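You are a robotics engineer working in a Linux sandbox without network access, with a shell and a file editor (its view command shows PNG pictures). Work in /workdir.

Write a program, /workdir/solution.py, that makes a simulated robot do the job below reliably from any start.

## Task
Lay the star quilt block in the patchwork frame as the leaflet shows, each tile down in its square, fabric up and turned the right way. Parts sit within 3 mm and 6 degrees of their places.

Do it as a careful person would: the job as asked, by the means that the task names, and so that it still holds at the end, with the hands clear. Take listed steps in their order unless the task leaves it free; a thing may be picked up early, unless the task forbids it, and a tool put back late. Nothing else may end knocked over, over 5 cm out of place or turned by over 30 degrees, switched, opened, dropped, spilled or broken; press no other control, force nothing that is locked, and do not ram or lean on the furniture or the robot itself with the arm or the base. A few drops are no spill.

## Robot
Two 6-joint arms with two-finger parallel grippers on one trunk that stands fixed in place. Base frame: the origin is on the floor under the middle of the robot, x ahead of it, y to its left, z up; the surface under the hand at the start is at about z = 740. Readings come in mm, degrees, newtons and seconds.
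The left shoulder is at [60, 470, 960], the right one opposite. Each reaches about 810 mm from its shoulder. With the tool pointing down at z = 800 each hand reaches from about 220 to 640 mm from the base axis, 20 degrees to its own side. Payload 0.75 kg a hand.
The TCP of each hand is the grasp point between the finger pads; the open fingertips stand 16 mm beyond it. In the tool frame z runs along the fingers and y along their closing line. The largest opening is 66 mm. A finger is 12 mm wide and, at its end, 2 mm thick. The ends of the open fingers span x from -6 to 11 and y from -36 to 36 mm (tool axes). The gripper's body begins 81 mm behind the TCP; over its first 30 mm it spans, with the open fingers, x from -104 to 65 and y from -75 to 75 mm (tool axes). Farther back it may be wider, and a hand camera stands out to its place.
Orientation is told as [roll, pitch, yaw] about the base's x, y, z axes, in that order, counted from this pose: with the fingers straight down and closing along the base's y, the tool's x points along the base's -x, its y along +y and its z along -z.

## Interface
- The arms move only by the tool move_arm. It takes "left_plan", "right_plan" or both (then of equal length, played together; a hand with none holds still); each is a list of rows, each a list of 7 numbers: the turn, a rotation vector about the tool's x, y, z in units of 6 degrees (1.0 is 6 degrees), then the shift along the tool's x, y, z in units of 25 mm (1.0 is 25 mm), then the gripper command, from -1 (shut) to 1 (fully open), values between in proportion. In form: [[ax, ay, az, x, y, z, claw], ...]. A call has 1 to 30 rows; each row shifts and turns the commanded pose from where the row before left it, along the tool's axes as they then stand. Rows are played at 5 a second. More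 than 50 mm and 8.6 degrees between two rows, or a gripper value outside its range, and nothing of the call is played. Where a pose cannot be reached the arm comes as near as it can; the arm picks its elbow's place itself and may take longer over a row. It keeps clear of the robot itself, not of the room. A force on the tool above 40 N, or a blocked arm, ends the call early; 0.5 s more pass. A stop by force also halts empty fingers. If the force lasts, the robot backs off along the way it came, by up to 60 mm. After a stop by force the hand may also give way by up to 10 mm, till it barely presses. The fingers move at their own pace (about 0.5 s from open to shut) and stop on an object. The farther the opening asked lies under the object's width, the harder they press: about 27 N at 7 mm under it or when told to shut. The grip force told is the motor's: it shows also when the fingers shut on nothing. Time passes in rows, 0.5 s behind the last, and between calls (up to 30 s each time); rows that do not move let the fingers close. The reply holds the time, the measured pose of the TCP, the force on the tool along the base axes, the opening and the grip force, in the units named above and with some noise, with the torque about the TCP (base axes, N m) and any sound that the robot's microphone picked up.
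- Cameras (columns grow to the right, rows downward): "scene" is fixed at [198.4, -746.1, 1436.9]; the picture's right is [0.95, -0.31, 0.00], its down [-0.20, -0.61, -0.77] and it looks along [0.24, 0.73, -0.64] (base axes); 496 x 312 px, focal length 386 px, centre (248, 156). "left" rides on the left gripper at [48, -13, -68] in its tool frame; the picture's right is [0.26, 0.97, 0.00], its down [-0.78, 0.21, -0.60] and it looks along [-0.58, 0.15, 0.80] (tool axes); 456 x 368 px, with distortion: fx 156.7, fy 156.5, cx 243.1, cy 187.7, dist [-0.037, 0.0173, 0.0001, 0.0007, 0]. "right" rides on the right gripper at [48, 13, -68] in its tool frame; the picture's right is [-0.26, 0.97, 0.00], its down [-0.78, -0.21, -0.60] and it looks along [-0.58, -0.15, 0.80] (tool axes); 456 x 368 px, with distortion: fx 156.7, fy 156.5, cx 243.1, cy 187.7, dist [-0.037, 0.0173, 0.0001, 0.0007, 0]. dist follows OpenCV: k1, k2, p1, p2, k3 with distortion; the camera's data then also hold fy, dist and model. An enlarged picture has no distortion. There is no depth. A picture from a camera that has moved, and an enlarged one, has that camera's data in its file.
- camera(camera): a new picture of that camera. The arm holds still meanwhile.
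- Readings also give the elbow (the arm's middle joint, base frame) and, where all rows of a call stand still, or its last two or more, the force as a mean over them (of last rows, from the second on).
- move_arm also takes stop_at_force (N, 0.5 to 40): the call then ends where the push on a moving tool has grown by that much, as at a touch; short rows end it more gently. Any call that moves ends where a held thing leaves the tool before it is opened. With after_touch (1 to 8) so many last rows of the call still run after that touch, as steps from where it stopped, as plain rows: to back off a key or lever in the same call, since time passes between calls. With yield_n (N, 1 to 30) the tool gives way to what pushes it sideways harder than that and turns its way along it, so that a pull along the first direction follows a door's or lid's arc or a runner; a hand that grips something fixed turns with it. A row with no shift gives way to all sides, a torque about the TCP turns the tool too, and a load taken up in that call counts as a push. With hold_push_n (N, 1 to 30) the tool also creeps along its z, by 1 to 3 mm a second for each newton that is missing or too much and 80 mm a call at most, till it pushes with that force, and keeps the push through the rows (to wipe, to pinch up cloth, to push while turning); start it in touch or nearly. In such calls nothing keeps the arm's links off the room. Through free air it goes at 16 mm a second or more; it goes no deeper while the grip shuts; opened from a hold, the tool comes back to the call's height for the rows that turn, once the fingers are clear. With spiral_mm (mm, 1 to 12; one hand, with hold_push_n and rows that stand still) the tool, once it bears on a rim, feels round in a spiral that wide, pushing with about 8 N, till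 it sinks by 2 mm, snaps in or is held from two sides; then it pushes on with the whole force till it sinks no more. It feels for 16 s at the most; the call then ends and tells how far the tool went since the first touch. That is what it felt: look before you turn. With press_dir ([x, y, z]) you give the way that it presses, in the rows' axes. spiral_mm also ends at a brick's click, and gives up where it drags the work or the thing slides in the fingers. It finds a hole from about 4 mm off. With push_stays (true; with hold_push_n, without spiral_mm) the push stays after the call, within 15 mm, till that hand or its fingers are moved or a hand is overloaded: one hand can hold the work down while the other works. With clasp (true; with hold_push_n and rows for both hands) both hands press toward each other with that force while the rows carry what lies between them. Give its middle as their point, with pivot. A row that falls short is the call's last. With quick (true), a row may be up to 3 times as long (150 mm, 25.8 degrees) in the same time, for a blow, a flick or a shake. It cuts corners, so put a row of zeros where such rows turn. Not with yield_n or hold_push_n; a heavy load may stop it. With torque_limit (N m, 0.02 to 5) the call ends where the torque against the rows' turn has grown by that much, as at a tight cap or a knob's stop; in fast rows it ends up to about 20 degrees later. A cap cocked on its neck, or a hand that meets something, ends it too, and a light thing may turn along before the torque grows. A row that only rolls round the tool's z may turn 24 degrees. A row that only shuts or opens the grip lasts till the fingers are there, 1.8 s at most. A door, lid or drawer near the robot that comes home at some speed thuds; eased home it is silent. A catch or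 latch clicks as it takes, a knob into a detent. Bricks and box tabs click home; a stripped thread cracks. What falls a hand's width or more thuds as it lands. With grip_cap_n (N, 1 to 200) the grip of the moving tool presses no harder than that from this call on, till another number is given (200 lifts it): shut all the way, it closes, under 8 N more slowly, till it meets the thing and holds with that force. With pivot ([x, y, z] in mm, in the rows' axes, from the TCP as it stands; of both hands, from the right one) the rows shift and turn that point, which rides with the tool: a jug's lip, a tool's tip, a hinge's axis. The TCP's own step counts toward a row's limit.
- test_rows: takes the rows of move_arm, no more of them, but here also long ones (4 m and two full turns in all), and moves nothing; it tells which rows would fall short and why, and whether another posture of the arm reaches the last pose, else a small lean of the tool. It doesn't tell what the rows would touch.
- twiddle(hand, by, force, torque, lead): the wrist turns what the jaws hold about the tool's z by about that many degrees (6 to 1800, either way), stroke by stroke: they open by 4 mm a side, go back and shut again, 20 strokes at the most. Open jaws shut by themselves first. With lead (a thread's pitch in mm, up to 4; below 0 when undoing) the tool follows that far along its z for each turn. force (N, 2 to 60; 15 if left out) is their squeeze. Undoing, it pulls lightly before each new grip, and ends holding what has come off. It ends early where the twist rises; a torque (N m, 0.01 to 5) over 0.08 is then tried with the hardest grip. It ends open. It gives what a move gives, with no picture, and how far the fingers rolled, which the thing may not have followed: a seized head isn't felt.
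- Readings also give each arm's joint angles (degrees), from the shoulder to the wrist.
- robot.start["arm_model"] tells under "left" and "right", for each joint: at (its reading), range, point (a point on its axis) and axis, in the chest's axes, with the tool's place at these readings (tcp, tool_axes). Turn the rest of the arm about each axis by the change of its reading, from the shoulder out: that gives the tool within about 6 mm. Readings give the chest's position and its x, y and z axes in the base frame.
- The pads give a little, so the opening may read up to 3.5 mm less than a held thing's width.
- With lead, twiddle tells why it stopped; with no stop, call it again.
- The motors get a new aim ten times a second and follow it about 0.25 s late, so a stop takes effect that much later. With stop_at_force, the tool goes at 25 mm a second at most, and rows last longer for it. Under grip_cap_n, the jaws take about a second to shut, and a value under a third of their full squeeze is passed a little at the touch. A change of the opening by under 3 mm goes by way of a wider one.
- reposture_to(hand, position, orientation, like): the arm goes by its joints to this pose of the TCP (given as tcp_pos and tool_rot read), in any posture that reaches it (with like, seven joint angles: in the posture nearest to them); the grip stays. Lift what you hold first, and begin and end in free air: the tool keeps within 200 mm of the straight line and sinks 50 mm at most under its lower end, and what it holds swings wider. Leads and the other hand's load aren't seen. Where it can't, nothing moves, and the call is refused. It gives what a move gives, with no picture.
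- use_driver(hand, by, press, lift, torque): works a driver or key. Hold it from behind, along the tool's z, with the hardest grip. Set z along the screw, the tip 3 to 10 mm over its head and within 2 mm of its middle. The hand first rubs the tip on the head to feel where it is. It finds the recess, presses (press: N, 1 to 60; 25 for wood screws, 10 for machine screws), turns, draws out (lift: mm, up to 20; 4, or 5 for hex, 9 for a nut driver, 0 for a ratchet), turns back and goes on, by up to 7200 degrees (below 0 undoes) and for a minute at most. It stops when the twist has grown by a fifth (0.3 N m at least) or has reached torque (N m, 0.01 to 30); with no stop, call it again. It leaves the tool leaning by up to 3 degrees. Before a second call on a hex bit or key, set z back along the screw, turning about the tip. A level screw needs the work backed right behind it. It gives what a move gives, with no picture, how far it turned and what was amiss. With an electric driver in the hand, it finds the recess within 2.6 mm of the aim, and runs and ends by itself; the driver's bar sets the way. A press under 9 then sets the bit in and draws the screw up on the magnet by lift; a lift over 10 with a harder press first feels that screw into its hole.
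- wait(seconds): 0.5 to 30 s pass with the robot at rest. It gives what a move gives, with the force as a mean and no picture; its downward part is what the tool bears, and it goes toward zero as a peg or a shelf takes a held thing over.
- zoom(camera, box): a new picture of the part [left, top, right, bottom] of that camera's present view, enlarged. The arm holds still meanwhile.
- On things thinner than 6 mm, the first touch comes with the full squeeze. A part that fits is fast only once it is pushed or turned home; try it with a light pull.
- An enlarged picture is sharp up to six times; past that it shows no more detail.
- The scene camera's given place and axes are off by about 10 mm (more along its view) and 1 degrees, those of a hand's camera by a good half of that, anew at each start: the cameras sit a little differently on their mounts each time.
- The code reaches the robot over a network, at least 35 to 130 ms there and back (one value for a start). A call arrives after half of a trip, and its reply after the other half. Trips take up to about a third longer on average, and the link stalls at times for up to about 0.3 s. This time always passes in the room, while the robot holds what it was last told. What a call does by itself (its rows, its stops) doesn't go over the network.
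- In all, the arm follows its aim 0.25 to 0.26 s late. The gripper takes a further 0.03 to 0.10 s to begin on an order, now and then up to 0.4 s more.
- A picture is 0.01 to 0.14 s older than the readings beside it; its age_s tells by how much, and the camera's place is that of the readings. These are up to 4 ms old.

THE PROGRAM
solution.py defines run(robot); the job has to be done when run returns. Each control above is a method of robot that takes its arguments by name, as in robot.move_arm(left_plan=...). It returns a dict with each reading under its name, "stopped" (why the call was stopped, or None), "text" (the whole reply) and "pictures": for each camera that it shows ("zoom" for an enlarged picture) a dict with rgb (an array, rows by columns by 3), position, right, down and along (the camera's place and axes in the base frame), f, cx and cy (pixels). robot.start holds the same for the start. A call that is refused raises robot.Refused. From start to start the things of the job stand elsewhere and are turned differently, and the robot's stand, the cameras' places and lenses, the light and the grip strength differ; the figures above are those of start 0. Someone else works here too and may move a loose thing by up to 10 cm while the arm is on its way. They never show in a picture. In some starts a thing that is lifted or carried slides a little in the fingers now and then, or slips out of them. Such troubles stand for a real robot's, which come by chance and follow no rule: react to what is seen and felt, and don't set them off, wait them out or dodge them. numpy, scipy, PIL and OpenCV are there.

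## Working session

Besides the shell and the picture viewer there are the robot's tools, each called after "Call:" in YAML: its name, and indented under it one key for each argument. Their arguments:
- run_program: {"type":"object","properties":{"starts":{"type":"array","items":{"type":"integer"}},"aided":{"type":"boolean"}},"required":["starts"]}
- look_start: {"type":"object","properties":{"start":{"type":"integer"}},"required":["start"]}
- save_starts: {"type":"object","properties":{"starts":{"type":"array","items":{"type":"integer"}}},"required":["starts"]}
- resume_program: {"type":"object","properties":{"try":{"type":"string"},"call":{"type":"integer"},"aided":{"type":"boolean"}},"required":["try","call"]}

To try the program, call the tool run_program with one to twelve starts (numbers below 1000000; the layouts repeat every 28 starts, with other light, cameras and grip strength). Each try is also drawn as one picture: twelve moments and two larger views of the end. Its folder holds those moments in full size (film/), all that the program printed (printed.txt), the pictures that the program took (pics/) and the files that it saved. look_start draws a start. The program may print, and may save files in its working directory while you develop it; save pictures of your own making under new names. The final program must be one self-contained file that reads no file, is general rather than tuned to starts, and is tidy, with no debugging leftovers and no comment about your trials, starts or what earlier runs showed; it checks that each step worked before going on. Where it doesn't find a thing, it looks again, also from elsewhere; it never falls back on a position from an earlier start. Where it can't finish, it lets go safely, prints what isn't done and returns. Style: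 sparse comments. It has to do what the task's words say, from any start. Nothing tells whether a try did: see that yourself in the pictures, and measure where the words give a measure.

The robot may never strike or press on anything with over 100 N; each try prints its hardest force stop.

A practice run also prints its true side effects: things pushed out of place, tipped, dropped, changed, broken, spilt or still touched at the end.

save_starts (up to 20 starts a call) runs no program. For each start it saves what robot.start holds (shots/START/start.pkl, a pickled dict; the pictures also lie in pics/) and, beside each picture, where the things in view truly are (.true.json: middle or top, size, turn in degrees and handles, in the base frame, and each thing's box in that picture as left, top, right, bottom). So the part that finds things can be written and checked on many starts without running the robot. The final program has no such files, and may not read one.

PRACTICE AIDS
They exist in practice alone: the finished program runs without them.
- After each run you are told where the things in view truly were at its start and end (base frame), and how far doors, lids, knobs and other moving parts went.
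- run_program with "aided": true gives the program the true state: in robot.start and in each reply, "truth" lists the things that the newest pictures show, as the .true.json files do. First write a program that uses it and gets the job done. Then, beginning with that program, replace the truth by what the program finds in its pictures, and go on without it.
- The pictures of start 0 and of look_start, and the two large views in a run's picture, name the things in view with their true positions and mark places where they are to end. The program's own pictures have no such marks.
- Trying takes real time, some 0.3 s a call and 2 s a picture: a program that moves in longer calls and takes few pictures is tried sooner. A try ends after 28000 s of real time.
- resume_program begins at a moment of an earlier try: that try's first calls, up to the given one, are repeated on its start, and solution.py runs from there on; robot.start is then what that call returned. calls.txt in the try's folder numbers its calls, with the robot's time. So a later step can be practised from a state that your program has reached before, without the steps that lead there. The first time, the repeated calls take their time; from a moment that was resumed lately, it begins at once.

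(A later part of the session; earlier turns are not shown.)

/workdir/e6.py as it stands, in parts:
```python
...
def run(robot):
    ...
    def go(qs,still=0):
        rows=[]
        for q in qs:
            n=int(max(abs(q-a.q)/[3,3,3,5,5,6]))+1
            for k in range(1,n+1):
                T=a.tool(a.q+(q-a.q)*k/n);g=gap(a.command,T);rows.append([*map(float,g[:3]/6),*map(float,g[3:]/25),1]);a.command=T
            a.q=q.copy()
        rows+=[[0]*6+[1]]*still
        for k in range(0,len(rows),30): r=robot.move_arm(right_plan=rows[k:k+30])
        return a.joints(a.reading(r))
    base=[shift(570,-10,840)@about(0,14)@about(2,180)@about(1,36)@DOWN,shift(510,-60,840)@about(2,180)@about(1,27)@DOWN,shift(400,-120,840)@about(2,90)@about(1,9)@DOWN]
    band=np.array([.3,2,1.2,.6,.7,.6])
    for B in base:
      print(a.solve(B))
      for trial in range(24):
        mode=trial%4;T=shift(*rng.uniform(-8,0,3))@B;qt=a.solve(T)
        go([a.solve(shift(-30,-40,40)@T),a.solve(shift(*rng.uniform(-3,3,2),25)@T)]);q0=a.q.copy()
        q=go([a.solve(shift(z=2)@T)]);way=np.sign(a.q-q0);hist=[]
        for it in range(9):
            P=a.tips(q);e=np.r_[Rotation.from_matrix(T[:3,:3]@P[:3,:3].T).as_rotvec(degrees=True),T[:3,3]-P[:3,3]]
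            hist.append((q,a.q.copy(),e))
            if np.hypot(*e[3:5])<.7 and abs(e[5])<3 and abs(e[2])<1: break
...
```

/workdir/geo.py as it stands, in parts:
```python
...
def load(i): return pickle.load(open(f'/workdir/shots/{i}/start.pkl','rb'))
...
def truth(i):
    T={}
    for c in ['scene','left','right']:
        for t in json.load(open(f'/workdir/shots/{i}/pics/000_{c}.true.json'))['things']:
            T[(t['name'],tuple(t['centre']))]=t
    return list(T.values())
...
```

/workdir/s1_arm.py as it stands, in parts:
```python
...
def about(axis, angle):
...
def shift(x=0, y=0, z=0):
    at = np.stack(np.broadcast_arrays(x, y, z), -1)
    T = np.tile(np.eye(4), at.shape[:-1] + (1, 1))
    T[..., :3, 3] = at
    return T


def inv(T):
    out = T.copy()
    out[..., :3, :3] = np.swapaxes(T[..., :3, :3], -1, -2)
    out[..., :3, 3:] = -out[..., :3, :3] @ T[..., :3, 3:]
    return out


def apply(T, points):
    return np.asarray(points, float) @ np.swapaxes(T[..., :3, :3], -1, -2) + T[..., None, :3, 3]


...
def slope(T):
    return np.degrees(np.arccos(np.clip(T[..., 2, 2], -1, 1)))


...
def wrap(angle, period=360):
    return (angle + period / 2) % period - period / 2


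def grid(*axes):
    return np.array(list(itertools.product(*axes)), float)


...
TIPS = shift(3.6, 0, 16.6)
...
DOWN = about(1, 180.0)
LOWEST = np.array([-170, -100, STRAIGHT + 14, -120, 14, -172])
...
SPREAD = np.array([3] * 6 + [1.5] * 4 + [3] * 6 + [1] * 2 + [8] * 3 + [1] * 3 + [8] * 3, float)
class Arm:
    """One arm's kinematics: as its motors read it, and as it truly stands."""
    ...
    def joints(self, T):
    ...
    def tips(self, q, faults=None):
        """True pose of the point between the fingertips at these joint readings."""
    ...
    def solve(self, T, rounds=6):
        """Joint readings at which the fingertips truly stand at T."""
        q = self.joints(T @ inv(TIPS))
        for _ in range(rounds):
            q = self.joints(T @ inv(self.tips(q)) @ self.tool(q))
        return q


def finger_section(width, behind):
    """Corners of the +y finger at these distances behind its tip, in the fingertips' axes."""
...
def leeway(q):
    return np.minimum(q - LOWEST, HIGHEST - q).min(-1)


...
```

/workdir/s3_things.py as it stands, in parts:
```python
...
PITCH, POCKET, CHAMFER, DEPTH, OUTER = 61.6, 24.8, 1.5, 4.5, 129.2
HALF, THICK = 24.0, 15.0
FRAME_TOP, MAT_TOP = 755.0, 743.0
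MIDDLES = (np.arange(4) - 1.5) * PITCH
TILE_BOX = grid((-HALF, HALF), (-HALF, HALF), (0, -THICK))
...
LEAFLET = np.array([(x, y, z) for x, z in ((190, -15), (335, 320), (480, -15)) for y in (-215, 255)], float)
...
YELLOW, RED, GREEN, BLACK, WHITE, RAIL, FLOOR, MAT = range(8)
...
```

Call:
run_program:
  starts: [0]

```text
start 0: the program crashed; ended at 3 s after 3 calls; force stops 0; side effects: none; picture: runs/012_start0/film.png
truly, at the start (base frame, mm): yellow and black patch tile middle [525.0, 160.0, 750.0], turned -180.0 degrees; red and white patch tile middle [357.0, -209.0, 750.0], turned -78.0 degrees; red and white patch tile middle [507.0, -382.0, 750.0], turned 89.0 degrees; green dotted patch tile middle [340.0, -327.0, 750.0], turned 24.0 degrees; yellow and black patch tile middle [445.0, 160.0, 750.0], turned -90.0 degrees; red and white patch tile middle [445.0, -220.0, 750.0], turned 93.0 degrees; red and white patch tile middle [525.0, 242.0, 750.0], turned -176.0 degrees; green dotted patch tile middle [445.0, 242.0, 750.0], turned 88.0 degrees; yellow and black patch tile middle [605.0, -220.0, 750.0], turned 0.0 degrees; red and white patch tile middle [365.0, 242.0, 750.0], turned 89.0 degrees; red and white patch tile middle [668.0, -311.0, 750.0], turned 14.0 degrees; green dotted patch tile middle [605.0, 160.0, 750.0], turned 92.0 degrees; yellow and black patch tile middle [525.0, -220.0, 750.0], turned 177.0 degrees; red and white patch tile middle [607.0, 284.0, 750.0], turned -176.0 degrees; red and white patch tile middle [320.0, 164.0, 750.0], turned -141.0 degrees; green dotted patch tile middle [525.0, -302.0, 750.0], turned 3.0 degrees
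truly, at the end (base frame, mm): yellow and black patch tile middle [525.0, 160.0, 750.0], turned -180.0 degrees; red and white patch tile middle [357.0, -209.0, 750.0], turned -78.0 degrees; red and white patch tile middle [507.0, -382.0, 750.0], turned 89.0 degrees; green dotted patch tile middle [340.0, -327.0, 750.0], turned 24.0 degrees; yellow and black patch tile middle [445.0, 160.0, 750.0], turned -90.0 degrees; red and white patch tile middle [445.0, -220.0, 750.0], turned 93.0 degrees; red and white patch tile middle [525.0, 242.0, 750.0], turned -176.0 degrees; green dotted patch tile middle [445.0, 242.0, 750.0], turned 88.0 degrees; yellow and black patch tile middle [605.0, -220.0, 750.0], turned 0.0 degrees; red and white patch tile middle [365.0, 242.0, 750.0], turned 89.0 degrees; red and white patch tile middle [668.0, -311.0, 750.0], turned 14.0 degrees; green dotted patch tile middle [605.0, 160.0, 750.0], turned 92.0 degrees; yellow and black patch tile middle [525.0, -220.0, 750.0], turned 177.0 degrees; red and white patch tile middle [607.0, 284.0, 750.0], turned -176.0 degrees; red and white patch tile middle [320.0, 164.0, 750.0], turned -141.0 degrees; green dotted patch tile middle [525.0, -302.0, 750.0], turned 3.0 degrees
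1.6 [329.5, 429.3, 975.8] time_s: 1.6
left_tcp_pos: [329.5, 429.3, 975.8]
left_tool_rot: [0.2, 1.2, 0.2]
l
3.3 [329.3, -429.3, 975.4] time_s: 3.3
left_tcp_pos: [329.2, 429.3, 975.5]
left_tool_rot: [0.2, 1.2, 0.1]
l
[  47.74154355   53.56131131   52.39995612  -26.59875238   42.66096018
 -113.00330773]
Traceback (most recent call last):
  File "solution.py", line 199, in run
    go([a.solve(shift(-30,-40,40)@T),a.solve(shift(*rng.uniform(-3,3,2),25)@T)]);q0=a.q.copy()
    ~~^^^^^^^^^^^^^^^^^^^^^^^^^^^^^^^^^^^^^^^^^^^^^^^^^^^^^^^^^^^^^^^^^^^^^^^^^^
  File "solution.py", line 191, in go
    for k in range(0,len(rows),30): r=robot.move_arm(right_plan=rows[k:k+30])
                                      ~~~~~~~~~~~~~~^^^^^^^^^^^^^^^^^^^^^^^^^
Refused: row 5 steps farther than a row can; nothing moved
```

```bash
cd /workdir; sed -i 's#n=int(max(abs(q-a.q)/\[3,3,3,5,5,6\]))+1#n=int(max(abs(q-a.q).sum()/8,max(abs(q-a.q)[:3])/2.5))+1#; s#;print(r\[.time_s.\].*##; s#^      print(a.solve(B))##' e6.py; cat s1_arm.py e6.py > solution.py
```

```text
(no output)
```

Call:
run_program:
  starts: [0]

```text
start 0: the program ran to its end; ended at 570 s after 458 calls; force stops 0; side effects: none; picture: runs/013_start0/film.png
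truly, at the start (base frame, mm): yellow and black patch tile middle [525.0, 160.0, 750.0], turned -180.0 degrees; red and white patch tile middle [357.0, -209.0, 750.0], turned -78.0 degrees; red and white patch tile middle [507.0, -382.0, 750.0], turned 89.0 degrees; green dotted patch tile middle [340.0, -327.0, 750.0], turned 24.0 degrees; yellow and black patch tile middle [445.0, 160.0, 750.0], turned -90.0 degrees; red and white patch tile middle [445.0, -220.0, 750.0], turned 93.0 degrees; red and white patch tile middle [525.0, 242.0, 750.0], turned -176.0 degrees; green dotted patch tile middle [445.0, 242.0, 750.0], turned 88.0 degrees; yellow and black patch tile middle [605.0, -220.0, 750.0], turned 0.0 degrees; red and white patch tile middle [365.0, 242.0, 750.0], turned 89.0 degrees; red and white patch tile middle [668.0, -311.0, 750.0], turned 14.0 degrees; green dotted patch tile middle [605.0, 160.0, 750.0], turned 92.0 degrees; yellow and black patch tile middle [525.0, -220.0, 750.0], turned 177.0 degrees; red and white patch tile middle [607.0, 284.0, 750.0], turned -176.0 degrees; red and white patch tile middle [320.0, 164.0, 750.0], turned -141.0 degrees; green dotted patch tile middle [525.0, -302.0, 750.0], turned 3.0 degrees
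truly, at the end (base frame, mm): yellow and black patch tile middle [525.0, 160.0, 750.0], turned -180.0 degrees; red and white patch tile middle [357.0, -209.0, 750.0], turned -78.0 degrees; red and white patch tile middle [507.0, -382.0, 750.0], turned 89.0 degrees; green dotted patch tile middle [340.0, -327.0, 750.0], turned 24.0 degrees; yellow and black patch tile middle [445.0, 160.0, 750.0], turned -90.0 degrees; red and white patch tile middle [445.0, -220.0, 750.0], turned 93.0 degrees; red and white patch tile middle [525.0, 242.0, 750.0], turned -176.0 degrees; green dotted patch tile middle [445.0, 242.0, 750.0], turned 88.0 degrees; yellow and black patch tile middle [605.0, -220.0, 750.0], turned 0.0 degrees; red and white patch tile middle [365.0, 242.0, 750.0], turned 89.0 degrees; red and white patch tile middle [668.0, -311.0, 750.0], turned 14.0 degrees; green dotted patch tile middle [605.0, 160.0, 750.0], turned 92.0 degrees; yellow and black patch tile middle [525.0, -220.0, 750.0], turned 177.0 degrees; red and white patch tile middle [607.0, 284.0, 750.0], turned -176.0 degrees; red and white patch tile middle [320.0, 164.0, 750.0], turned -141.0 degrees; green dotted patch tile middle [525.0, -302.0, 750.0], turned 3.0 degrees
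```

```bash
cd /workdir; python3 -c "
import pickle,numpy as np,glob
np.set_printoptions(precision=1,suppress=True,linewidth=200)
R=pickle.load(open(sorted(glob.glob('runs/*/rec.pkl'))[-1],'rb'))
for m in range(4): print(m,[len(h) for k,h in R if k==m],'first<1.2',[next((i+1 for i,s in enumerate(h) if np.hypot(*s[2][3:5])<1.2 and abs(s[2][5])<3.5),0) for k,h in R if k==m])
for b in range(3):
  print('first err',np.mean([h[0][2] for k,h in R[b*24:b*24+24]],0),np.std([h[0][2] for k,h in R[b*24:b*24+24]],0),'lag',np.mean([h[0][1]-h[0][0] for k,h in R[b*24:b*24+24]],0))
for i in (0,1,2,3,25,26): print(R[i][0],*[s[2][3:] for s in R[i][1]])
"
```

```text
0 [9, 7, 8, 9, 7, 9, 1, 7, 1, 1, 2, 3, 4, 9, 8, 9, 7, 3] first<1.2 [0, 7, 3, 9, 7, 7, 1, 7, 1, 1, 2, 3, 2, 1, 7, 1, 2, 1]
1 [3, 4, 9, 4, 9, 8, 2, 9, 4, 3, 9, 4, 9, 5, 7, 6, 1, 9] first<1.2 [3, 4, 9, 4, 9, 7, 2, 4, 3, 1, 5, 3, 2, 3, 2, 2, 1, 6]
2 [3, 5, 5, 7, 5, 8, 6, 6, 2, 4, 3, 3, 1, 9, 1, 2, 8, 6] first<1.2 [2, 2, 3, 2, 4, 1, 2, 3, 2, 4, 3, 1, 1, 4, 1, 2, 2, 3]
3 [4, 3, 5, 4, 5, 5, 9, 2, 9, 3, 5, 2, 1, 7, 2, 7, 3, 3] first<1.2 [4, 3, 5, 3, 5, 2, 5, 2, 1, 1, 1, 1, 1, 6, 1, 2, 3, 2]
first err [ 0.7 -0.6  0.2  2.   2.6  4.2] [0.2 0.2 0.2 1.6 1.2 2.1] lag [-0.  -0.3 -0.3 -0.1 -0.4 -0. ]
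first err [ 0.5 -0.5  0.2  1.   0.9  0.9] [0.1 0.1 0.2 1.  1.1 1.3] lag [-0.  -0.4  0.4 -0.3 -0.7  0.1]
first err [ 0.4 -0.3  0.   0.6 -0.9 -1.6] [0.1 0.2 0.1 1.1 1.1 0.9] lag [-0.1 -0.5  0.7 -0.  -0.8 -0. ]
0 [3.9 2.1 7.3] [0.7 0.8 5.4] [-0.7  0.2  4. ] [-0.8  0.2  4. ] [0.  0.2 4.7] [1.1 2.4 7.4] [1.7 0.1 2.4] [0.5 1.2 1.1] [0.1 1.6 0.7]
1 [1.7 1.9 3. ] [1.1 0.6 3.4] [-0.4  0.2  2.2]
2 [3.2 1.  2.5] [0.9 0.5 2.2] [ 0.3 -0.   2.1]
3 [1.3 3.3 4.9] [ 1.1 -0.4  5. ] [2.9 1.4 6.9] [-0.3  0.3  1.6]
1 [2.1 1.9 1.3] [-0.2  0.6  2.6]
2 [0.  1.7 2.4] [-0.1  0.8  2.9] [0.5 0.4 3.5] [1.8 1.2 3.7] [1.2 1.  3.8] [ 0.2 -0.3  2.5]
```

```bash
cd /workdir
cat > s4_plan.py <<'E'
# ---------------------------------------------------------------- planning

# The leaflet's block from above, far row first: each square's tile and the turn of its coloured half.
BLOCK = (((GREEN, 0), (RED, 90), (RED, 180), (GREEN, 0)),
         ((RED, 270), (YELLOW, 90), (YELLOW, 0), (RED, 0)),
         ((RED, 180), (YELLOW, 180), (YELLOW, 270), (RED, 90)),
         ((GREEN, 0), (RED, 0), (RED, 270), (GREEN, 0)))
SQUARES = [(kind, shift(-MIDDLES[row], -MIDDLES[column], THICK - DEPTH) @ about(2, float(turn)))
           for row, line in enumerate(BLOCK) for column, (kind, turn) in enumerate(line)]

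# Grips: the tile's side, the hand's lean about the closing line (camera up) and the way off the middle.
SIDE, LEAN, OFF = np.array([(side, lean, off) for side in (0, 90, 180, 270) for lean, off in (
    (-18, -8), (-18, 0), (-9, 0), (0, 0), (9, 0), (18, 0), (18, 10), (27, 0), (27, 10), (36, 0), (36, 10))], float).T
GRIP_COST = (LEAN / np.where(LEAN > 0, 70, 25)) ** 2 + abs(OFF) / 50
# Ways to come at a tile: twisted, tilted, or gripping higher up.
TWIST, TILT, HIGHER = grid((0, 10, -10, 20, -20), (0, 5, -5), (0, 2.5)).T[:, :, None]
# Far squares are reached with the tile tipped, its low edge first.
TIPPING = np.array([0.0] + [s * a for a in range(4, 33, 4) for s in (1, -1)])
HOVER, DROP, PARTED = 45.0, 1.5, 58.0
BODY = np.vstack([grid((-26, 20), (-76, -38, 0, 38, 76), (-86, -112)), grid((30, 60), (-30, 0, 30), [-84]),
                  grid((-50, 50), (-50, 50), [-215])]
                 + [grid([x], (-24, 0, 24), [z]) for x, z in ((-65, -97), (-109, -107), (-122, -127))])


class Tile:
    def __init__(self, kind, T):
        self.kind, self.T = kind, T
        self.square = None
        self.restings = self.failures = 0


def hand_points(width):
    finger = finger_section(width, (0, 4, 8, 12, 17, 24, 34, 45))
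    finger = np.vstack([finger, (finger[16:24] + finger[24:]) / 2, grid((-30, 26), (width / 2, width / 2 + 24), [-60])])
    return np.vstack([finger, finger * (1, -1, 1), BODY])


class Room:
    """A map of the heights of all that the hand must keep clear of."""
    CELL, ORIGIN, CELLS = 2.0, np.array([0, -800]), (480, 800)

    def __init__(self, frame, tiles):
        x, y = np.indices(self.CELLS, np.float32) * self.CELL + np.float32(self.ORIGIN)[:, None, None]
        heights = np.full(self.CELLS, MAT_TOP - 3, np.float32)
        heights[(x < 170) & (abs(y) < 170)] = 1500
        (foot, right, _), (top, left, tall) = LEAFLET[0], LEAFLET[3]
        x, y = x - frame[0, 3], y - frame[1, 3]
        under = (x > foot - 5) & (y > right) & (y < left)
        heights[under] = MAT_TOP + 10 + (x[under] - foot + 5) * tall / (top - foot)
        solids = [apply(frame, grid((-OUTER, OUTER), (-OUTER, OUTER), [0]))] + [apply(t.T, TILE_BOX) for t in tiles]
        for corners in sorted(solids, key=lambda c: c[:, 2].max()):
            hull = cv2.convexHull(np.int32(np.round((corners[:, :2] - self.ORIGIN) / self.CELL))[:, ::-1].copy())
            cv2.fillConvexPoly(heights, hull, float(corners[:, 2].max()))
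        self.near, self.wide = (cv2.dilate(heights, cv2.getStructuringElement(cv2.MORPH_CROSS if n < 4 else cv2.MORPH_ELLIPSE, (n, n)))
                                for n in (3, 7))

    def clearance(self, T, points):
        """Least height of the points over the map, with a narrow and a wide margin."""
        P = apply(T, points)
        cell = np.clip(np.round((P[..., :2] - self.ORIGIN) / self.CELL).astype(int), 0, np.subtract(self.CELLS, 1))
        return [(P[..., 2] - heights[cell[..., 0], cell[..., 1]]).min(-1) for heights in (self.near, self.wide)]


def pose_cost(arm, room, T, width):
    """What speaks against the fingertips standing at these poses; infinite where they cannot."""
    cost = np.full(T.shape[:-2], np.inf)
    wrist = T[..., :3, 3] - 216 * T[..., :3, 2] - arm.shoulder
    near = np.linalg.norm(wrist, axis=-1) < 630
    if near.any():
        q = arm.solve(T[near], 4)
        spare = np.minimum(leeway(q), leeway(arm.solve(shift(z=HOVER) @ T[near], 3)))
        narrow, wide = room.clearance(T[near], hand_points(width))
        cost[near] = np.where((spare > 0.5) & (narrow > 2), 0.6 * (wide < 2) + np.maximum(1 - spare / 4, 0) ** 2
                              + np.maximum(1 - (q[:, 4] - LOWEST[4]) / 15, 0), np.inf)
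    return cost


def grips(twist=0.0, tilt=0.0, higher=0.0):
    depth = 10 - 5 * np.sin(np.radians(abs(LEAN))) - HALF * np.sin(np.radians(abs(tilt))) - higher
    return about(2, SIDE) @ shift(OFF, 0, -depth) @ about(2, twist) @ about(0, tilt) @ about(1, LEAN) @ DOWN


def opening(twist):
    return min(PARTED + 0.45 * abs(twist), 66.0)


def tipped(side, angle):
    edge = about(2, side) @ shift(0, -np.sign(angle) * HALF, -THICK)
    return edge @ about(0, angle) @ inv(edge)


def tipping_cost(angle):
    return abs(angle) / 16 + (angle / 14) ** 2


def pick_costs(arm, room, T):
    """Costs of taking the tile at T, by way of approach and grip."""
    poses = T @ grips(TWIST, TILT, HIGHER)
    cost = (TWIST / 20) ** 2 + abs(TILT) / 7 + HIGHER / 5 + np.where(abs(OFF) + 0.45 * abs(TWIST) > 15, np.inf, 0)
    for twist in np.unique(abs(TWIST)):
        ways = abs(TWIST[:, 0]) == twist
        cost[ways] += pose_cost(arm, room, poses[ways], opening(twist))
    return cost + GRIP_COST


def lay_costs(arm, room, seat):
    """Costs of laying a tile into this seat, by grip."""
    angle = TIPPING[:, None]
    poses = shift(z=DEPTH + DROP) @ seat @ tipped(SIDE, angle) @ grips()
    return (pose_cost(arm, room, poses, PARTED) + tipping_cost(angle)).min(0)


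def resting_places(arms, frame, tiles):
    """Poses on free parts of the mat where a tile can be put down to be gripped anew."""
    places = apply(frame, grid(np.arange(-130, 131, 15), np.r_[-330:-174:15, 180:331:15], [0]))
    for tile in tiles:
        places = places[np.linalg.norm(places[:, :2] - tile.T[:2, 3], axis=1) > 76]
    reach = np.array([np.linalg.norm(places[:, :2] - arm.shoulder[:2], axis=1) for arm in arms])
    chosen = []
    for merit in [reach.max(0)] + [abs(r - best) for r in reach for best in (470, 560)]:
        for i in np.argsort(merit + 0.2 * abs(places[:, 1] - frame[1, 3])):
            if all(np.linalg.norm(places[i] - p) > 40 for p in chosen):
                chosen.append(places[i])
                break
    turns = about(2, np.arange(0, 360, 15.0))
    return np.reshape([shift(x, y, MAT_TOP + THICK + DROP) @ turns for x, y, _ in chosen], (-1, 4, 4))


def angles(T):
    return Rotation.from_matrix((T @ DOWN)[:3, :3]).as_euler("ZXY", degrees=True)


def route(arm, room, frame, start, goal, points, laden):
    """Joint readings along a free way between two poses; a held tile stays low and level where it can."""
    t = np.linspace(0, 1, 41)[:, None]
    a, b = angles(start), angles(goal)
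    A, B = start[:3, 3], goal[:3, 3]
    turn = wrap(b[0] - a[0])
    vias = [(A + B) / 2] + [(frame[0, 3] + x, y * arm.side, max(A[2], B[2]))
                            for x, y in grid((-135, -70, 0), (40, 130, 220, 310))]
    middle = np.interp(t, (0, 0.3, 0.7, 1), (0, 1, 1, 0))
    ends = np.array([start, goal])
    need = min(14, room.clearance(ends, points)[1].min() - 2)
    spare = min(0, leeway(arm.solve(ends)).min() - 0.3)
    ways = itertools.product((turn, turn - 360 * np.sign(turn)), vias, (0, 1), (0, 0.5, 1))
    for yaw, via, pause, upright in sorted(ways, key=lambda w: (
            np.linalg.norm(A - w[1]) + np.linalg.norm(B - w[1]) + 20 * w[2] + (600 if laden else 60) * w[3])):
        knots = (0, 0.3, 0.7, 1) if pause else (0, 0.5, 0.5, 1)
        at = np.stack([np.interp(t[:, 0], knots, p) for p in zip(A, via, via, B)], -1) + 40 * upright * middle * Z
        turned = np.interp(t, (0.25, 0.75), (0, 1)) if pause else t
        r = (a + turned * np.r_[yaw, b[1:] - a[1:]]) * (1 - upright * middle * (0, 1, 1))
        path = shift(*at.T) @ about(2, r[:, 0]) @ about(0, r[:, 1]) @ about(1, r[:, 2]) @ DOWN
        if abs(np.diff(arm.joints(path @ inv(TIPS))[:, 5])).max() > 200 and abs(yaw) > 40:
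            continue
        q = arm.solve(path, 4)
        if (leeway(q).min() >= spare and abs(np.diff(q, axis=0)).max() < 30
                and room.clearance(path, points)[1].min() >= need):
            return q
    return None


def viewpoint(arm, room, place, height, roll, lean):
    """A pose that shows this place from above, with about this roll of the wrist and this lean."""
    yaws, leans, back = grid(np.arange(0, 360, 15), np.arange(-20, 41, 10), np.arange(0, 201, 25)).T
    toward = arm.shoulder[:2] - place[:2]
    x, y = (place[:2] + back[:, None] * toward / np.linalg.norm(toward)).T
    poses = shift(x, y, FRAME_TOP + height) @ about(2, yaws) @ about(1, leans) @ DOWN
    camera = (poses @ inv(TIPS) @ arm.mount)[:, :3]
    sight = poses[:, :3, 2] - 0.15 * poses[:, :3, 0]
    hit = camera[:, :, 3] + sight * ((FRAME_TOP - camera[:, 2, 3]) / sight[:, 2])[:, None]
    poses[:, :2, 3] += np.stack([x, y], -1) - hit[:, :2]
    q = arm.solve(poses, 3)
    cost = abs(q[:, 5] - roll) / 40 + abs(leans - lean) / 15 + back / 30
    cost[(leeway(q) < 3) | (q[:, 4] < 25) | (room.clearance(poses, hand_points(66))[1] < 45)] = np.inf
    return poses[cost.argmin()] if np.isfinite(cost.min()) else None


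def covers(tile, seat):
    local = abs(inv(seat) @ tile.T)[:2]
    return (local[:, 3] < HALF + 2 + HALF * local[:, :2].sum(1)).all()


def plan_moves(arms, frame, tiles, kind, squares):
    """The next moves toward filling these squares, best first: (arm, tile, grip, square or resting pose)."""
    loose = [t for t in tiles if t.square is None]
    seats = [frame @ SQUARES[s][1] for s in squares]
    blockers = [[t for t in loose if covers(t, seat)] for seat in seats]
    own = [t for t in loose if t.kind == kind]
    picks = {}
    for tile in set(own + sum(blockers, [])):
        room = Room(frame, [t for t in tiles if t is not tile])
        picks[tile] = np.array([pick_costs(arm, room, tile.T).min(0) for arm in arms]) + tile.failures
    lays = []
    for seat, inside in zip(seats, blockers):
        room = Room(frame, [t for t in tiles if t not in inside])
        cost = np.array([lay_costs(arm, room, seat) for arm in arms])
        lays.append(np.tile(cost.reshape(2, 4, -1).min(1), 4) if kind == GREEN else cost)
    places, room = resting_places(arms, frame, tiles), Room(frame, tiles)
    rests = np.stack([pose_cost(arm, room, places[:, None] @ grips(), PARTED) for arm in arms], 1)

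    def moves(tile, onward, square=None):
        costs = [picks[tile] + rests + onward[:, None, None] + 1.2 + 2 * tile.restings]
        if square is not None:
            costs.append((picks[tile] + lays[square])[None])
        costs = np.concatenate(costs)
        best = np.transpose(np.unravel_index(np.argsort(costs, None)[:4], costs.shape))
        return [(costs[p, a, g], arms[a], tile, g, places[p] if p < len(places) else squares[square])
                for p, a, g in best if np.isfinite(costs[p, a, g])]

    table = [[moves(tile, (rests + GRIP_COST + lays[s]).min((1, 2), initial=np.inf), s)
              if all(t is tile for t in blockers[s]) else [] for s in range(len(squares))] for tile in own]
    costs = np.reshape([[m[0][0] if m else 99 for m in row] for row in table], (len(own), len(squares)))
    pairs = sorted(zip(*linear_sum_assignment(costs)), key=lambda p: (not blockers[p[1]], -lays[p[1]].min()))
    ranked = [m for i, s in pairs for m in table[i][s]]
    clearing = [m for tile in sum(blockers, []) for m in moves(tile, np.zeros(len(places)))]
    return [m[1:] for m in ranked + clearing]


E
cat > b8.py <<'E'
exec(''.join(open(f).read() for f in('s1_arm.py','s2_see.py','s3_things.py','s4_plan.py')))
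import geo,time,sys
np.set_printoptions(precision=1,suppress=True,linewidth=200)
OFFS={**{i:(50,50) for i in(1,8,17,21,23)},14:(50,0),19:(50,0),7:(-50,150),25:(-50,150),**{i:(0,100) for i in(5,10,16)},**{i:(0,50) for i in(3,9,27)},2:(-50,0),20:(-50,0),24:(-50,100),26:(-50,50)}
for st in map(int,sys.argv[2:]):
    rng=np.random.default_rng(st);s0=geo.load(st);arms=[Arm(h,s0) for h in('left','right')];pull=float(sys.argv[1])
    for a in arms: a.faults=rng.normal(size=len(SPREAD))*np.array([.6,.6,.6,2.5,2.5,2.5]+[.4]*4+[1.5]*6+[.3]*2+[2]*3+[.5]*3+[4]*3);a.at=shift(300,a.side*470,960)@DOWN
    F=shift(482+OFFS.get(st,(0,0))[0]-pull,-30+OFFS.get(st,(0,0))[1],755);LEAFLET0=LEAFLET.copy();LEAFLET[:,0]+=pull
    tiles=[Tile(dict(y=0,r=1,g=2)[t['name'][0]],shift(*t['centre'][:2],sum(t['foot_top_z'])/2+7.5)@about(2,t['yaw']+180.*(t['name'][0]=='r'))) for t in geo.truth(st)]
    log=[];t0=time.time();rests=0;nr=0;tw=[];ti=[];up=0
    for kind in range(3):
      for it in range(20):
        sq=[s for s in range(16) if SQUARES[s][0]==kind and all(t.square!=s for t in tiles)]
        if not sq: break
        done=False
        for arm,tile,g,dest in plan_moves(arms,F,tiles,kind,sq):
            room=Room(F,[t for t in tiles if t is not tile]);w=pick_costs(arm,room,tile.T)[:,g].argmin();P=tile.T@grips(TWIST,TILT,HIGHER)[w,g];G=grips()[g]
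            if np.ndim(dest): T=dest;ang=0
            else:
                seat=F@SQUARES[dest][1]@about(2,np.arange(4 if kind==GREEN else 1)*90.)
                C=shift(z=6)@seat[:,None]@tipped(SIDE[g],TIPPING);c=pose_cost(arm,room,C@G,58)+tipping_cost(TIPPING);i=np.unravel_index(c.argmin(),c.shape);T=C[i];ang=TIPPING[i[1]]
            r1=route(arm,room,F,arm.at,shift(z=45)@P,hand_points(66),False);r2=route(arm,room,F,shift(z=45)@P,shift(z=28)@T@G,np.vstack([hand_points(48),apply(inv(G),TILE_BOX)]),True)
            if r1 is None or r2 is None: nr+=1;log.append('noroute%d'%(1 if r1 is None else 2));continue
            up=max(up,slope(arm.tips(r2)@inv(G)).max()-abs(ang))
            arm.at=shift(z=45)@T@G
            if TWIST[w,0] or TILT[w,0]: tw.append((int(TWIST[w,0]),int(TILT[w,0])))
            if np.ndim(dest): tile.T=shift(z=-1.5)@T;rests+=1;tile.restings+=1
            else: tile.T=seat[0];tile.square=dest;ti+=[abs(int(ang))] if ang else []
            done=True;break
        if not done: log.append(f'STUCK {kind} {sq}');break
    LEAFLET[:]=LEAFLET0
    print(st,len(tiles),'rests',rests,'tip',ti,'tw',tw,'up%.0f'%up,*log,'%.0fs'%(time.time()-t0),flush=True)
E
export OMP_NUM_THREADS=1; (python3 b8.py 0 0 1 2 3 4 5 6 7 8 9 10 11 12 13 > o1.txt 2>&1 &) ; timeout 550 python3 b8.py 0 14 15 16 17 18 19 20 21 22 23 24 25 26 27 > o2.txt 2>&1; sleep 5; cat o1.txt o2.txt
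```

```text
0 16 rests 0 tip [8, 4, 4, 4, 4, 4, 4, 4] tw [(10, 0)] up0 12s
1 16 rests 0 tip [8, 16, 8, 4, 4, 4, 4, 4, 4] tw [(-10, 0)] up0 11s
2 16 rests 0 tip [4, 4, 4, 4, 4, 4, 4, 4] tw [] up0 15s
3 16 rests 0 tip [8, 4, 4, 4, 4, 4, 4, 4, 4] tw [] up0 15s
4 16 rests 0 tip [8, 4, 4, 4, 4, 4, 4, 4] tw [(-10, 0)] up0 14s
5 16 rests 0 tip [4, 4, 4, 4, 4, 4, 4, 4] tw [(10, 0)] up0 9s
6 16 rests 0 tip [4, 4, 4, 4, 4, 4, 4] tw [(-10, 0)] up0 10s
7 16 rests 0 tip [4, 4, 4, 4, 4, 4, 4, 4] tw [] up0 12s
8 16 rests 1 tip [16, 8, 4, 4, 4, 4, 4, 4] tw [] up0 12s
9 16 rests 0 tip [4, 4, 4, 4, 4, 4, 4, 4] tw [(-20, 0)] up0 noroute2 11s
10 16 rests 0 tip [4, 4, 4, 4, 4, 4, 4] tw [(10, 0), (10, 0)] up0 12s
11 16 rests 0 tip [4, 4, 4, 4, 4, 4, 4] tw [(-10, 0), (-10, 0)] up0 10s
12 16 rests 0 tip [8, 4, 4, 4, 4, 4, 4, 4] tw [(10, 0)] up0 13s
14 16 rests 0 tip [4, 20, 8, 4, 4, 4, 4, 4, 4, 4] tw [] up0 9s
15 16 rests 0 tip [8, 4, 4, 4, 4, 4, 4, 4] tw [] up0 11s
16 16 rests 0 tip [8, 4, 4, 4, 4, 4, 4] tw [] up0 12s
17 16 rests 1 tip [4, 20, 8, 4, 4, 4, 4, 4] tw [(-10, 0)] up0 15s
18 16 rests 0 tip [8, 4, 4, 4, 4, 4, 4, 4] tw [(-10, 0)] up0 13s
19 16 rests 0 tip [8, 20, 8, 4, 4, 4, 4, 4, 4] tw [] up0 12s
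20 16 rests 0 tip [4, 4, 4, 4, 4, 4, 4, 4] tw [] up0 11s
21 16 rests 0 tip [4, 4, 20, 8, 4, 4, 4, 4, 4, 4, 4] tw [] up0 9s
22 16 rests 0 tip [4, 4, 4, 4, 4, 4, 4] tw [] up0 10s
23 16 rests 0 tip [4, 16, 8, 4, 4, 4, 4, 4, 4] tw [] up0 10s
24 16 rests 0 tip [4, 4, 4, 4, 4, 4, 4] tw [] up0 14s
25 16 rests 0 tip [4, 4, 4, 4, 4, 4, 4, 4] tw [(10, 0)] up0 13s
26 16 rests 0 tip [4, 4, 4, 4, 4, 4, 4] tw [(-10, 0)] up0 8s
27 16 rests 0 tip [4, 4, 4, 4, 4, 4, 4, 4] tw [] up0 11s
```

```bash
cd /workdir && ls && cat s1_arm.py
```

```text
a1.py
a2.py
a3.py
a4.py
a5.py
a6.py
a7.py
b1.py
b2.py
b3.py
b4.py
b5.py
b6.py
b7.py
b8.py
cal.pkl
cal2.pkl
cal3.pkl
e1.py
e2.py
e3.py
e4.py
e5.py
e6.py
fing.pkl
geo.py
mont.py
o1.txt
o2.txt
pics
runs
s1_arm.py
s2_see.py
s3_old.py
s3_things.py
s4_plan.py
shots
show.py
solution.py
start0
v
vis0.py
xlib.py
"""Lays the star quilt block in the patchwork frame. Lengths are in mm, angles in degrees."""
import itertools

import cv2
import numpy as np
from scipy.optimize import linear_sum_assignment
from scipy.spatial.transform import Rotation

X, Y, Z = np.eye(3)


def pose(turn=(0, 0, 0), at=(0, 0, 0)):
    T = np.eye(4)
    T[:3, :3] = Rotation.from_rotvec(turn, degrees=True).as_matrix()
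    T[:3, 3] = at
    return T


def about(axis, angle):
    a = np.radians(angle)
    i, j = (axis + 1) % 3, (axis + 2) % 3
    T = np.tile(np.eye(4), np.shape(a) + (1, 1))
    T[..., i, i] = T[..., j, j] = np.cos(a)
    T[..., j, i], T[..., i, j] = np.sin(a), -np.sin(a)
    return T


def shift(x=0, y=0, z=0):
    at = np.stack(np.broadcast_arrays(x, y, z), -1)
    T = np.tile(np.eye(4), at.shape[:-1] + (1, 1))
    T[..., :3, 3] = at
    return T


def inv(T):
    out = T.copy()
    out[..., :3, :3] = np.swapaxes(T[..., :3, :3], -1, -2)
    out[..., :3, 3:] = -out[..., :3, :3] @ T[..., :3, 3:]
    return out


def apply(T, points):
    return np.asarray(points, float) @ np.swapaxes(T[..., :3, :3], -1, -2) + T[..., None, :3, 3]


def gap(A, B):
    """Turn and shift that lead from pose A to pose B, in A's axes."""
    D = inv(A) @ B
    return np.concatenate([Rotation.from_matrix(D[..., :3, :3]).as_rotvec(degrees=True), D[..., :3, 3]], -1)


def heading(T):
    return np.degrees(np.arctan2(T[..., 1, 0] - T[..., 0, 1], T[..., 0, 0] + T[..., 1, 1]))


def slope(T):
    return np.degrees(np.arccos(np.clip(T[..., 2, 2], -1, 1)))


def level(T, z):
    return pose(Z * heading(T), (T[0, 3], T[1, 3], z))


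def wrap(angle, period=360):
    return (angle + period / 2) % period - period / 2


def grid(*axes):
    return np.array(list(itertools.product(*axes)), float)


# ---------------------------------------------------------------- arms

UPPER, FORE, WRIST = 305.9, 300.0, 199.7
TIPS = shift(3.6, 0, 16.6)
UPRIGHT, STRAIGHT = 78.78, 11.2
DOWN = about(1, 180.0)
LOWEST = np.array([-170, -100, STRAIGHT + 14, -120, 14, -172])
HIGHEST = np.array([170, 69.3, 165, 120, 122, 172])
# Spread of the faults: joint zeros, sag, links, shoulder tilt and place, camera turn and place.
SPREAD = np.array([3] * 6 + [1.5] * 4 + [3] * 6 + [1] * 2 + [8] * 3 + [1] * 3 + [8] * 3, float)


class Arm:
    """One arm's kinematics: as its motors read it, and as it truly stands."""

    def __init__(self, name, start):
        self.name = name
        self.side = 1 if name == "left" else -1
        self.shoulder = np.array(start["arm_model"][name]["point"][1]) + start["chest position"]
        self.mount = inv(self.reading(start)) @ camera_pose(start["pictures"][name])
        self.faults = np.zeros(len(SPREAD))
        self.command = self.reading(start)
        self.opening = 66.0

    def reading(self, reply):
        turn = Rotation.from_euler("xyz", reply[self.name + "_tool_rot"], degrees=True)
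        return pose(turn.as_rotvec(degrees=True), reply[self.name + "_tcp_pos"]) @ DOWN

    def chain(self, q, e=np.zeros(len(SPREAD))):
        q = np.moveaxis(q + e[:6], -1, 0)
        links = [pose((*e[16:18], 0), self.shoulder + e[18:21]) @ about(2, q[0]),
                 shift(e[10], e[11]) @ about(1, q[1] - UPRIGHT),
                 shift(UPPER + e[12]) @ about(1, q[2] - STRAIGHT),
                 shift(FORE + e[13], 0, e[14]) @ about(0, q[3]),
                 about(1, q[4]),
                 shift(0, e[15]) @ about(0, q[5]),
                 shift(WRIST) @ about(1, 90.0)]
        return list(itertools.accumulate(links, np.matmul))

    def tool(self, q):
        return self.chain(q)[-1]

    def joints(self, T):
        w = T[..., :3, 3] - WRIST * T[..., :3, 2] - self.shoulder
        out, far = np.hypot(w[..., 0], w[..., 1]), np.linalg.norm(w, axis=-1)
        upper = np.arctan2(w[..., 2], out) + np.arccos(
            np.clip((UPPER ** 2 + far ** 2 - FORE ** 2) / (2 * UPPER * far), -1, 1))
        fore = np.arctan2(w[..., 2] - UPPER * np.sin(upper), out - UPPER * np.cos(upper))
        swing, upper, fore = np.degrees([np.arctan2(w[..., 1], w[..., 0]), upper, fore])
        M = about(1, fore) @ about(2, -swing) @ T @ about(1, -90.0)
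        wrist = np.degrees([np.arctan2(M[..., 1, 0], -M[..., 2, 0]), np.arccos(np.clip(M[..., 0, 0], -1, 1)),
                            np.arctan2(M[..., 0, 1], M[..., 0, 2])])
        return np.stack([swing, UPRIGHT - upper, STRAIGHT + upper - fore, *wrist], -1)

    def tips(self, q, faults=None):
        """True pose of the point between the fingertips at these joint readings."""
        e = self.faults if faults is None else faults
        links = self.chain(q)
        at = [T[..., :3, 3] for T in links]
        masses = [(0.8, (at[1] + at[2]) / 2), (0.7, (at[2] + at[3]) / 2), (0.9, 0.6 * at[3] + 0.4 * at[6])]
        sag = np.zeros(np.shape(q))
        for j, axis, first in ((1, 1, 0), (2, 1, 1), (3, 0, 2), (4, 1, 2)):
            moment = np.cross(Z, sum(m * (p - at[j]) for m, p in masses[first:]))
            sag[..., j] = e[5 + j] * (moment * links[j][..., :3, axis]).sum(-1) / 300
        return self.chain(q + sag, e)[-1] @ TIPS

    def camera(self, q, faults=None):
        e = self.faults if faults is None else faults
        return self.tips(q, e) @ inv(TIPS) @ self.mount @ pose(e[21:24], e[24:27])

    def solve(self, T, rounds=6):
        """Joint readings at which the fingertips truly stand at T."""
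        q = self.joints(T @ inv(TIPS))
        for _ in range(rounds):
            q = self.joints(T @ inv(self.tips(q)) @ self.tool(q))
        return q


def finger_section(width, behind):
    """Corners of the +y finger at these distances behind its tip, in the fingertips' axes."""
    b = np.asarray(behind, float)
    inner, outer = width / 2 + 0 * b, width / 2 + 1.8 + 0.37 * b
    return np.concatenate([np.stack(p, -1) for p in (
        (-5 - 0.17 * b, inner, -b), (5 + 0.38 * b, inner, -b),
        (5 + 0.23 * b, outer, -b), (-5 - 0.17 * b, outer, -b))])


def finger_solids(width):
    parts = finger_section(width, (0, 45)), grid((-26, 20), (width / 2, width / 2 + 24), (-45, -70))
    root = grid((-36, 5), (width / 2 - 3, width / 2 + 24), (-62, -85))
    return [part * (1, s, 1) for part in (np.vstack(parts), root) for s in (1, -1)]


def leeway(q):
    return np.minimum(q - LOWEST, HIGHEST - q).min(-1)


def camera_pose(picture):
    U, _, V = np.linalg.svd(np.array([picture["right"], picture["down"], picture["along"]]).T)
    T = shift(*picture["position"])
    T[:3, :3] = U @ V
    return T
```

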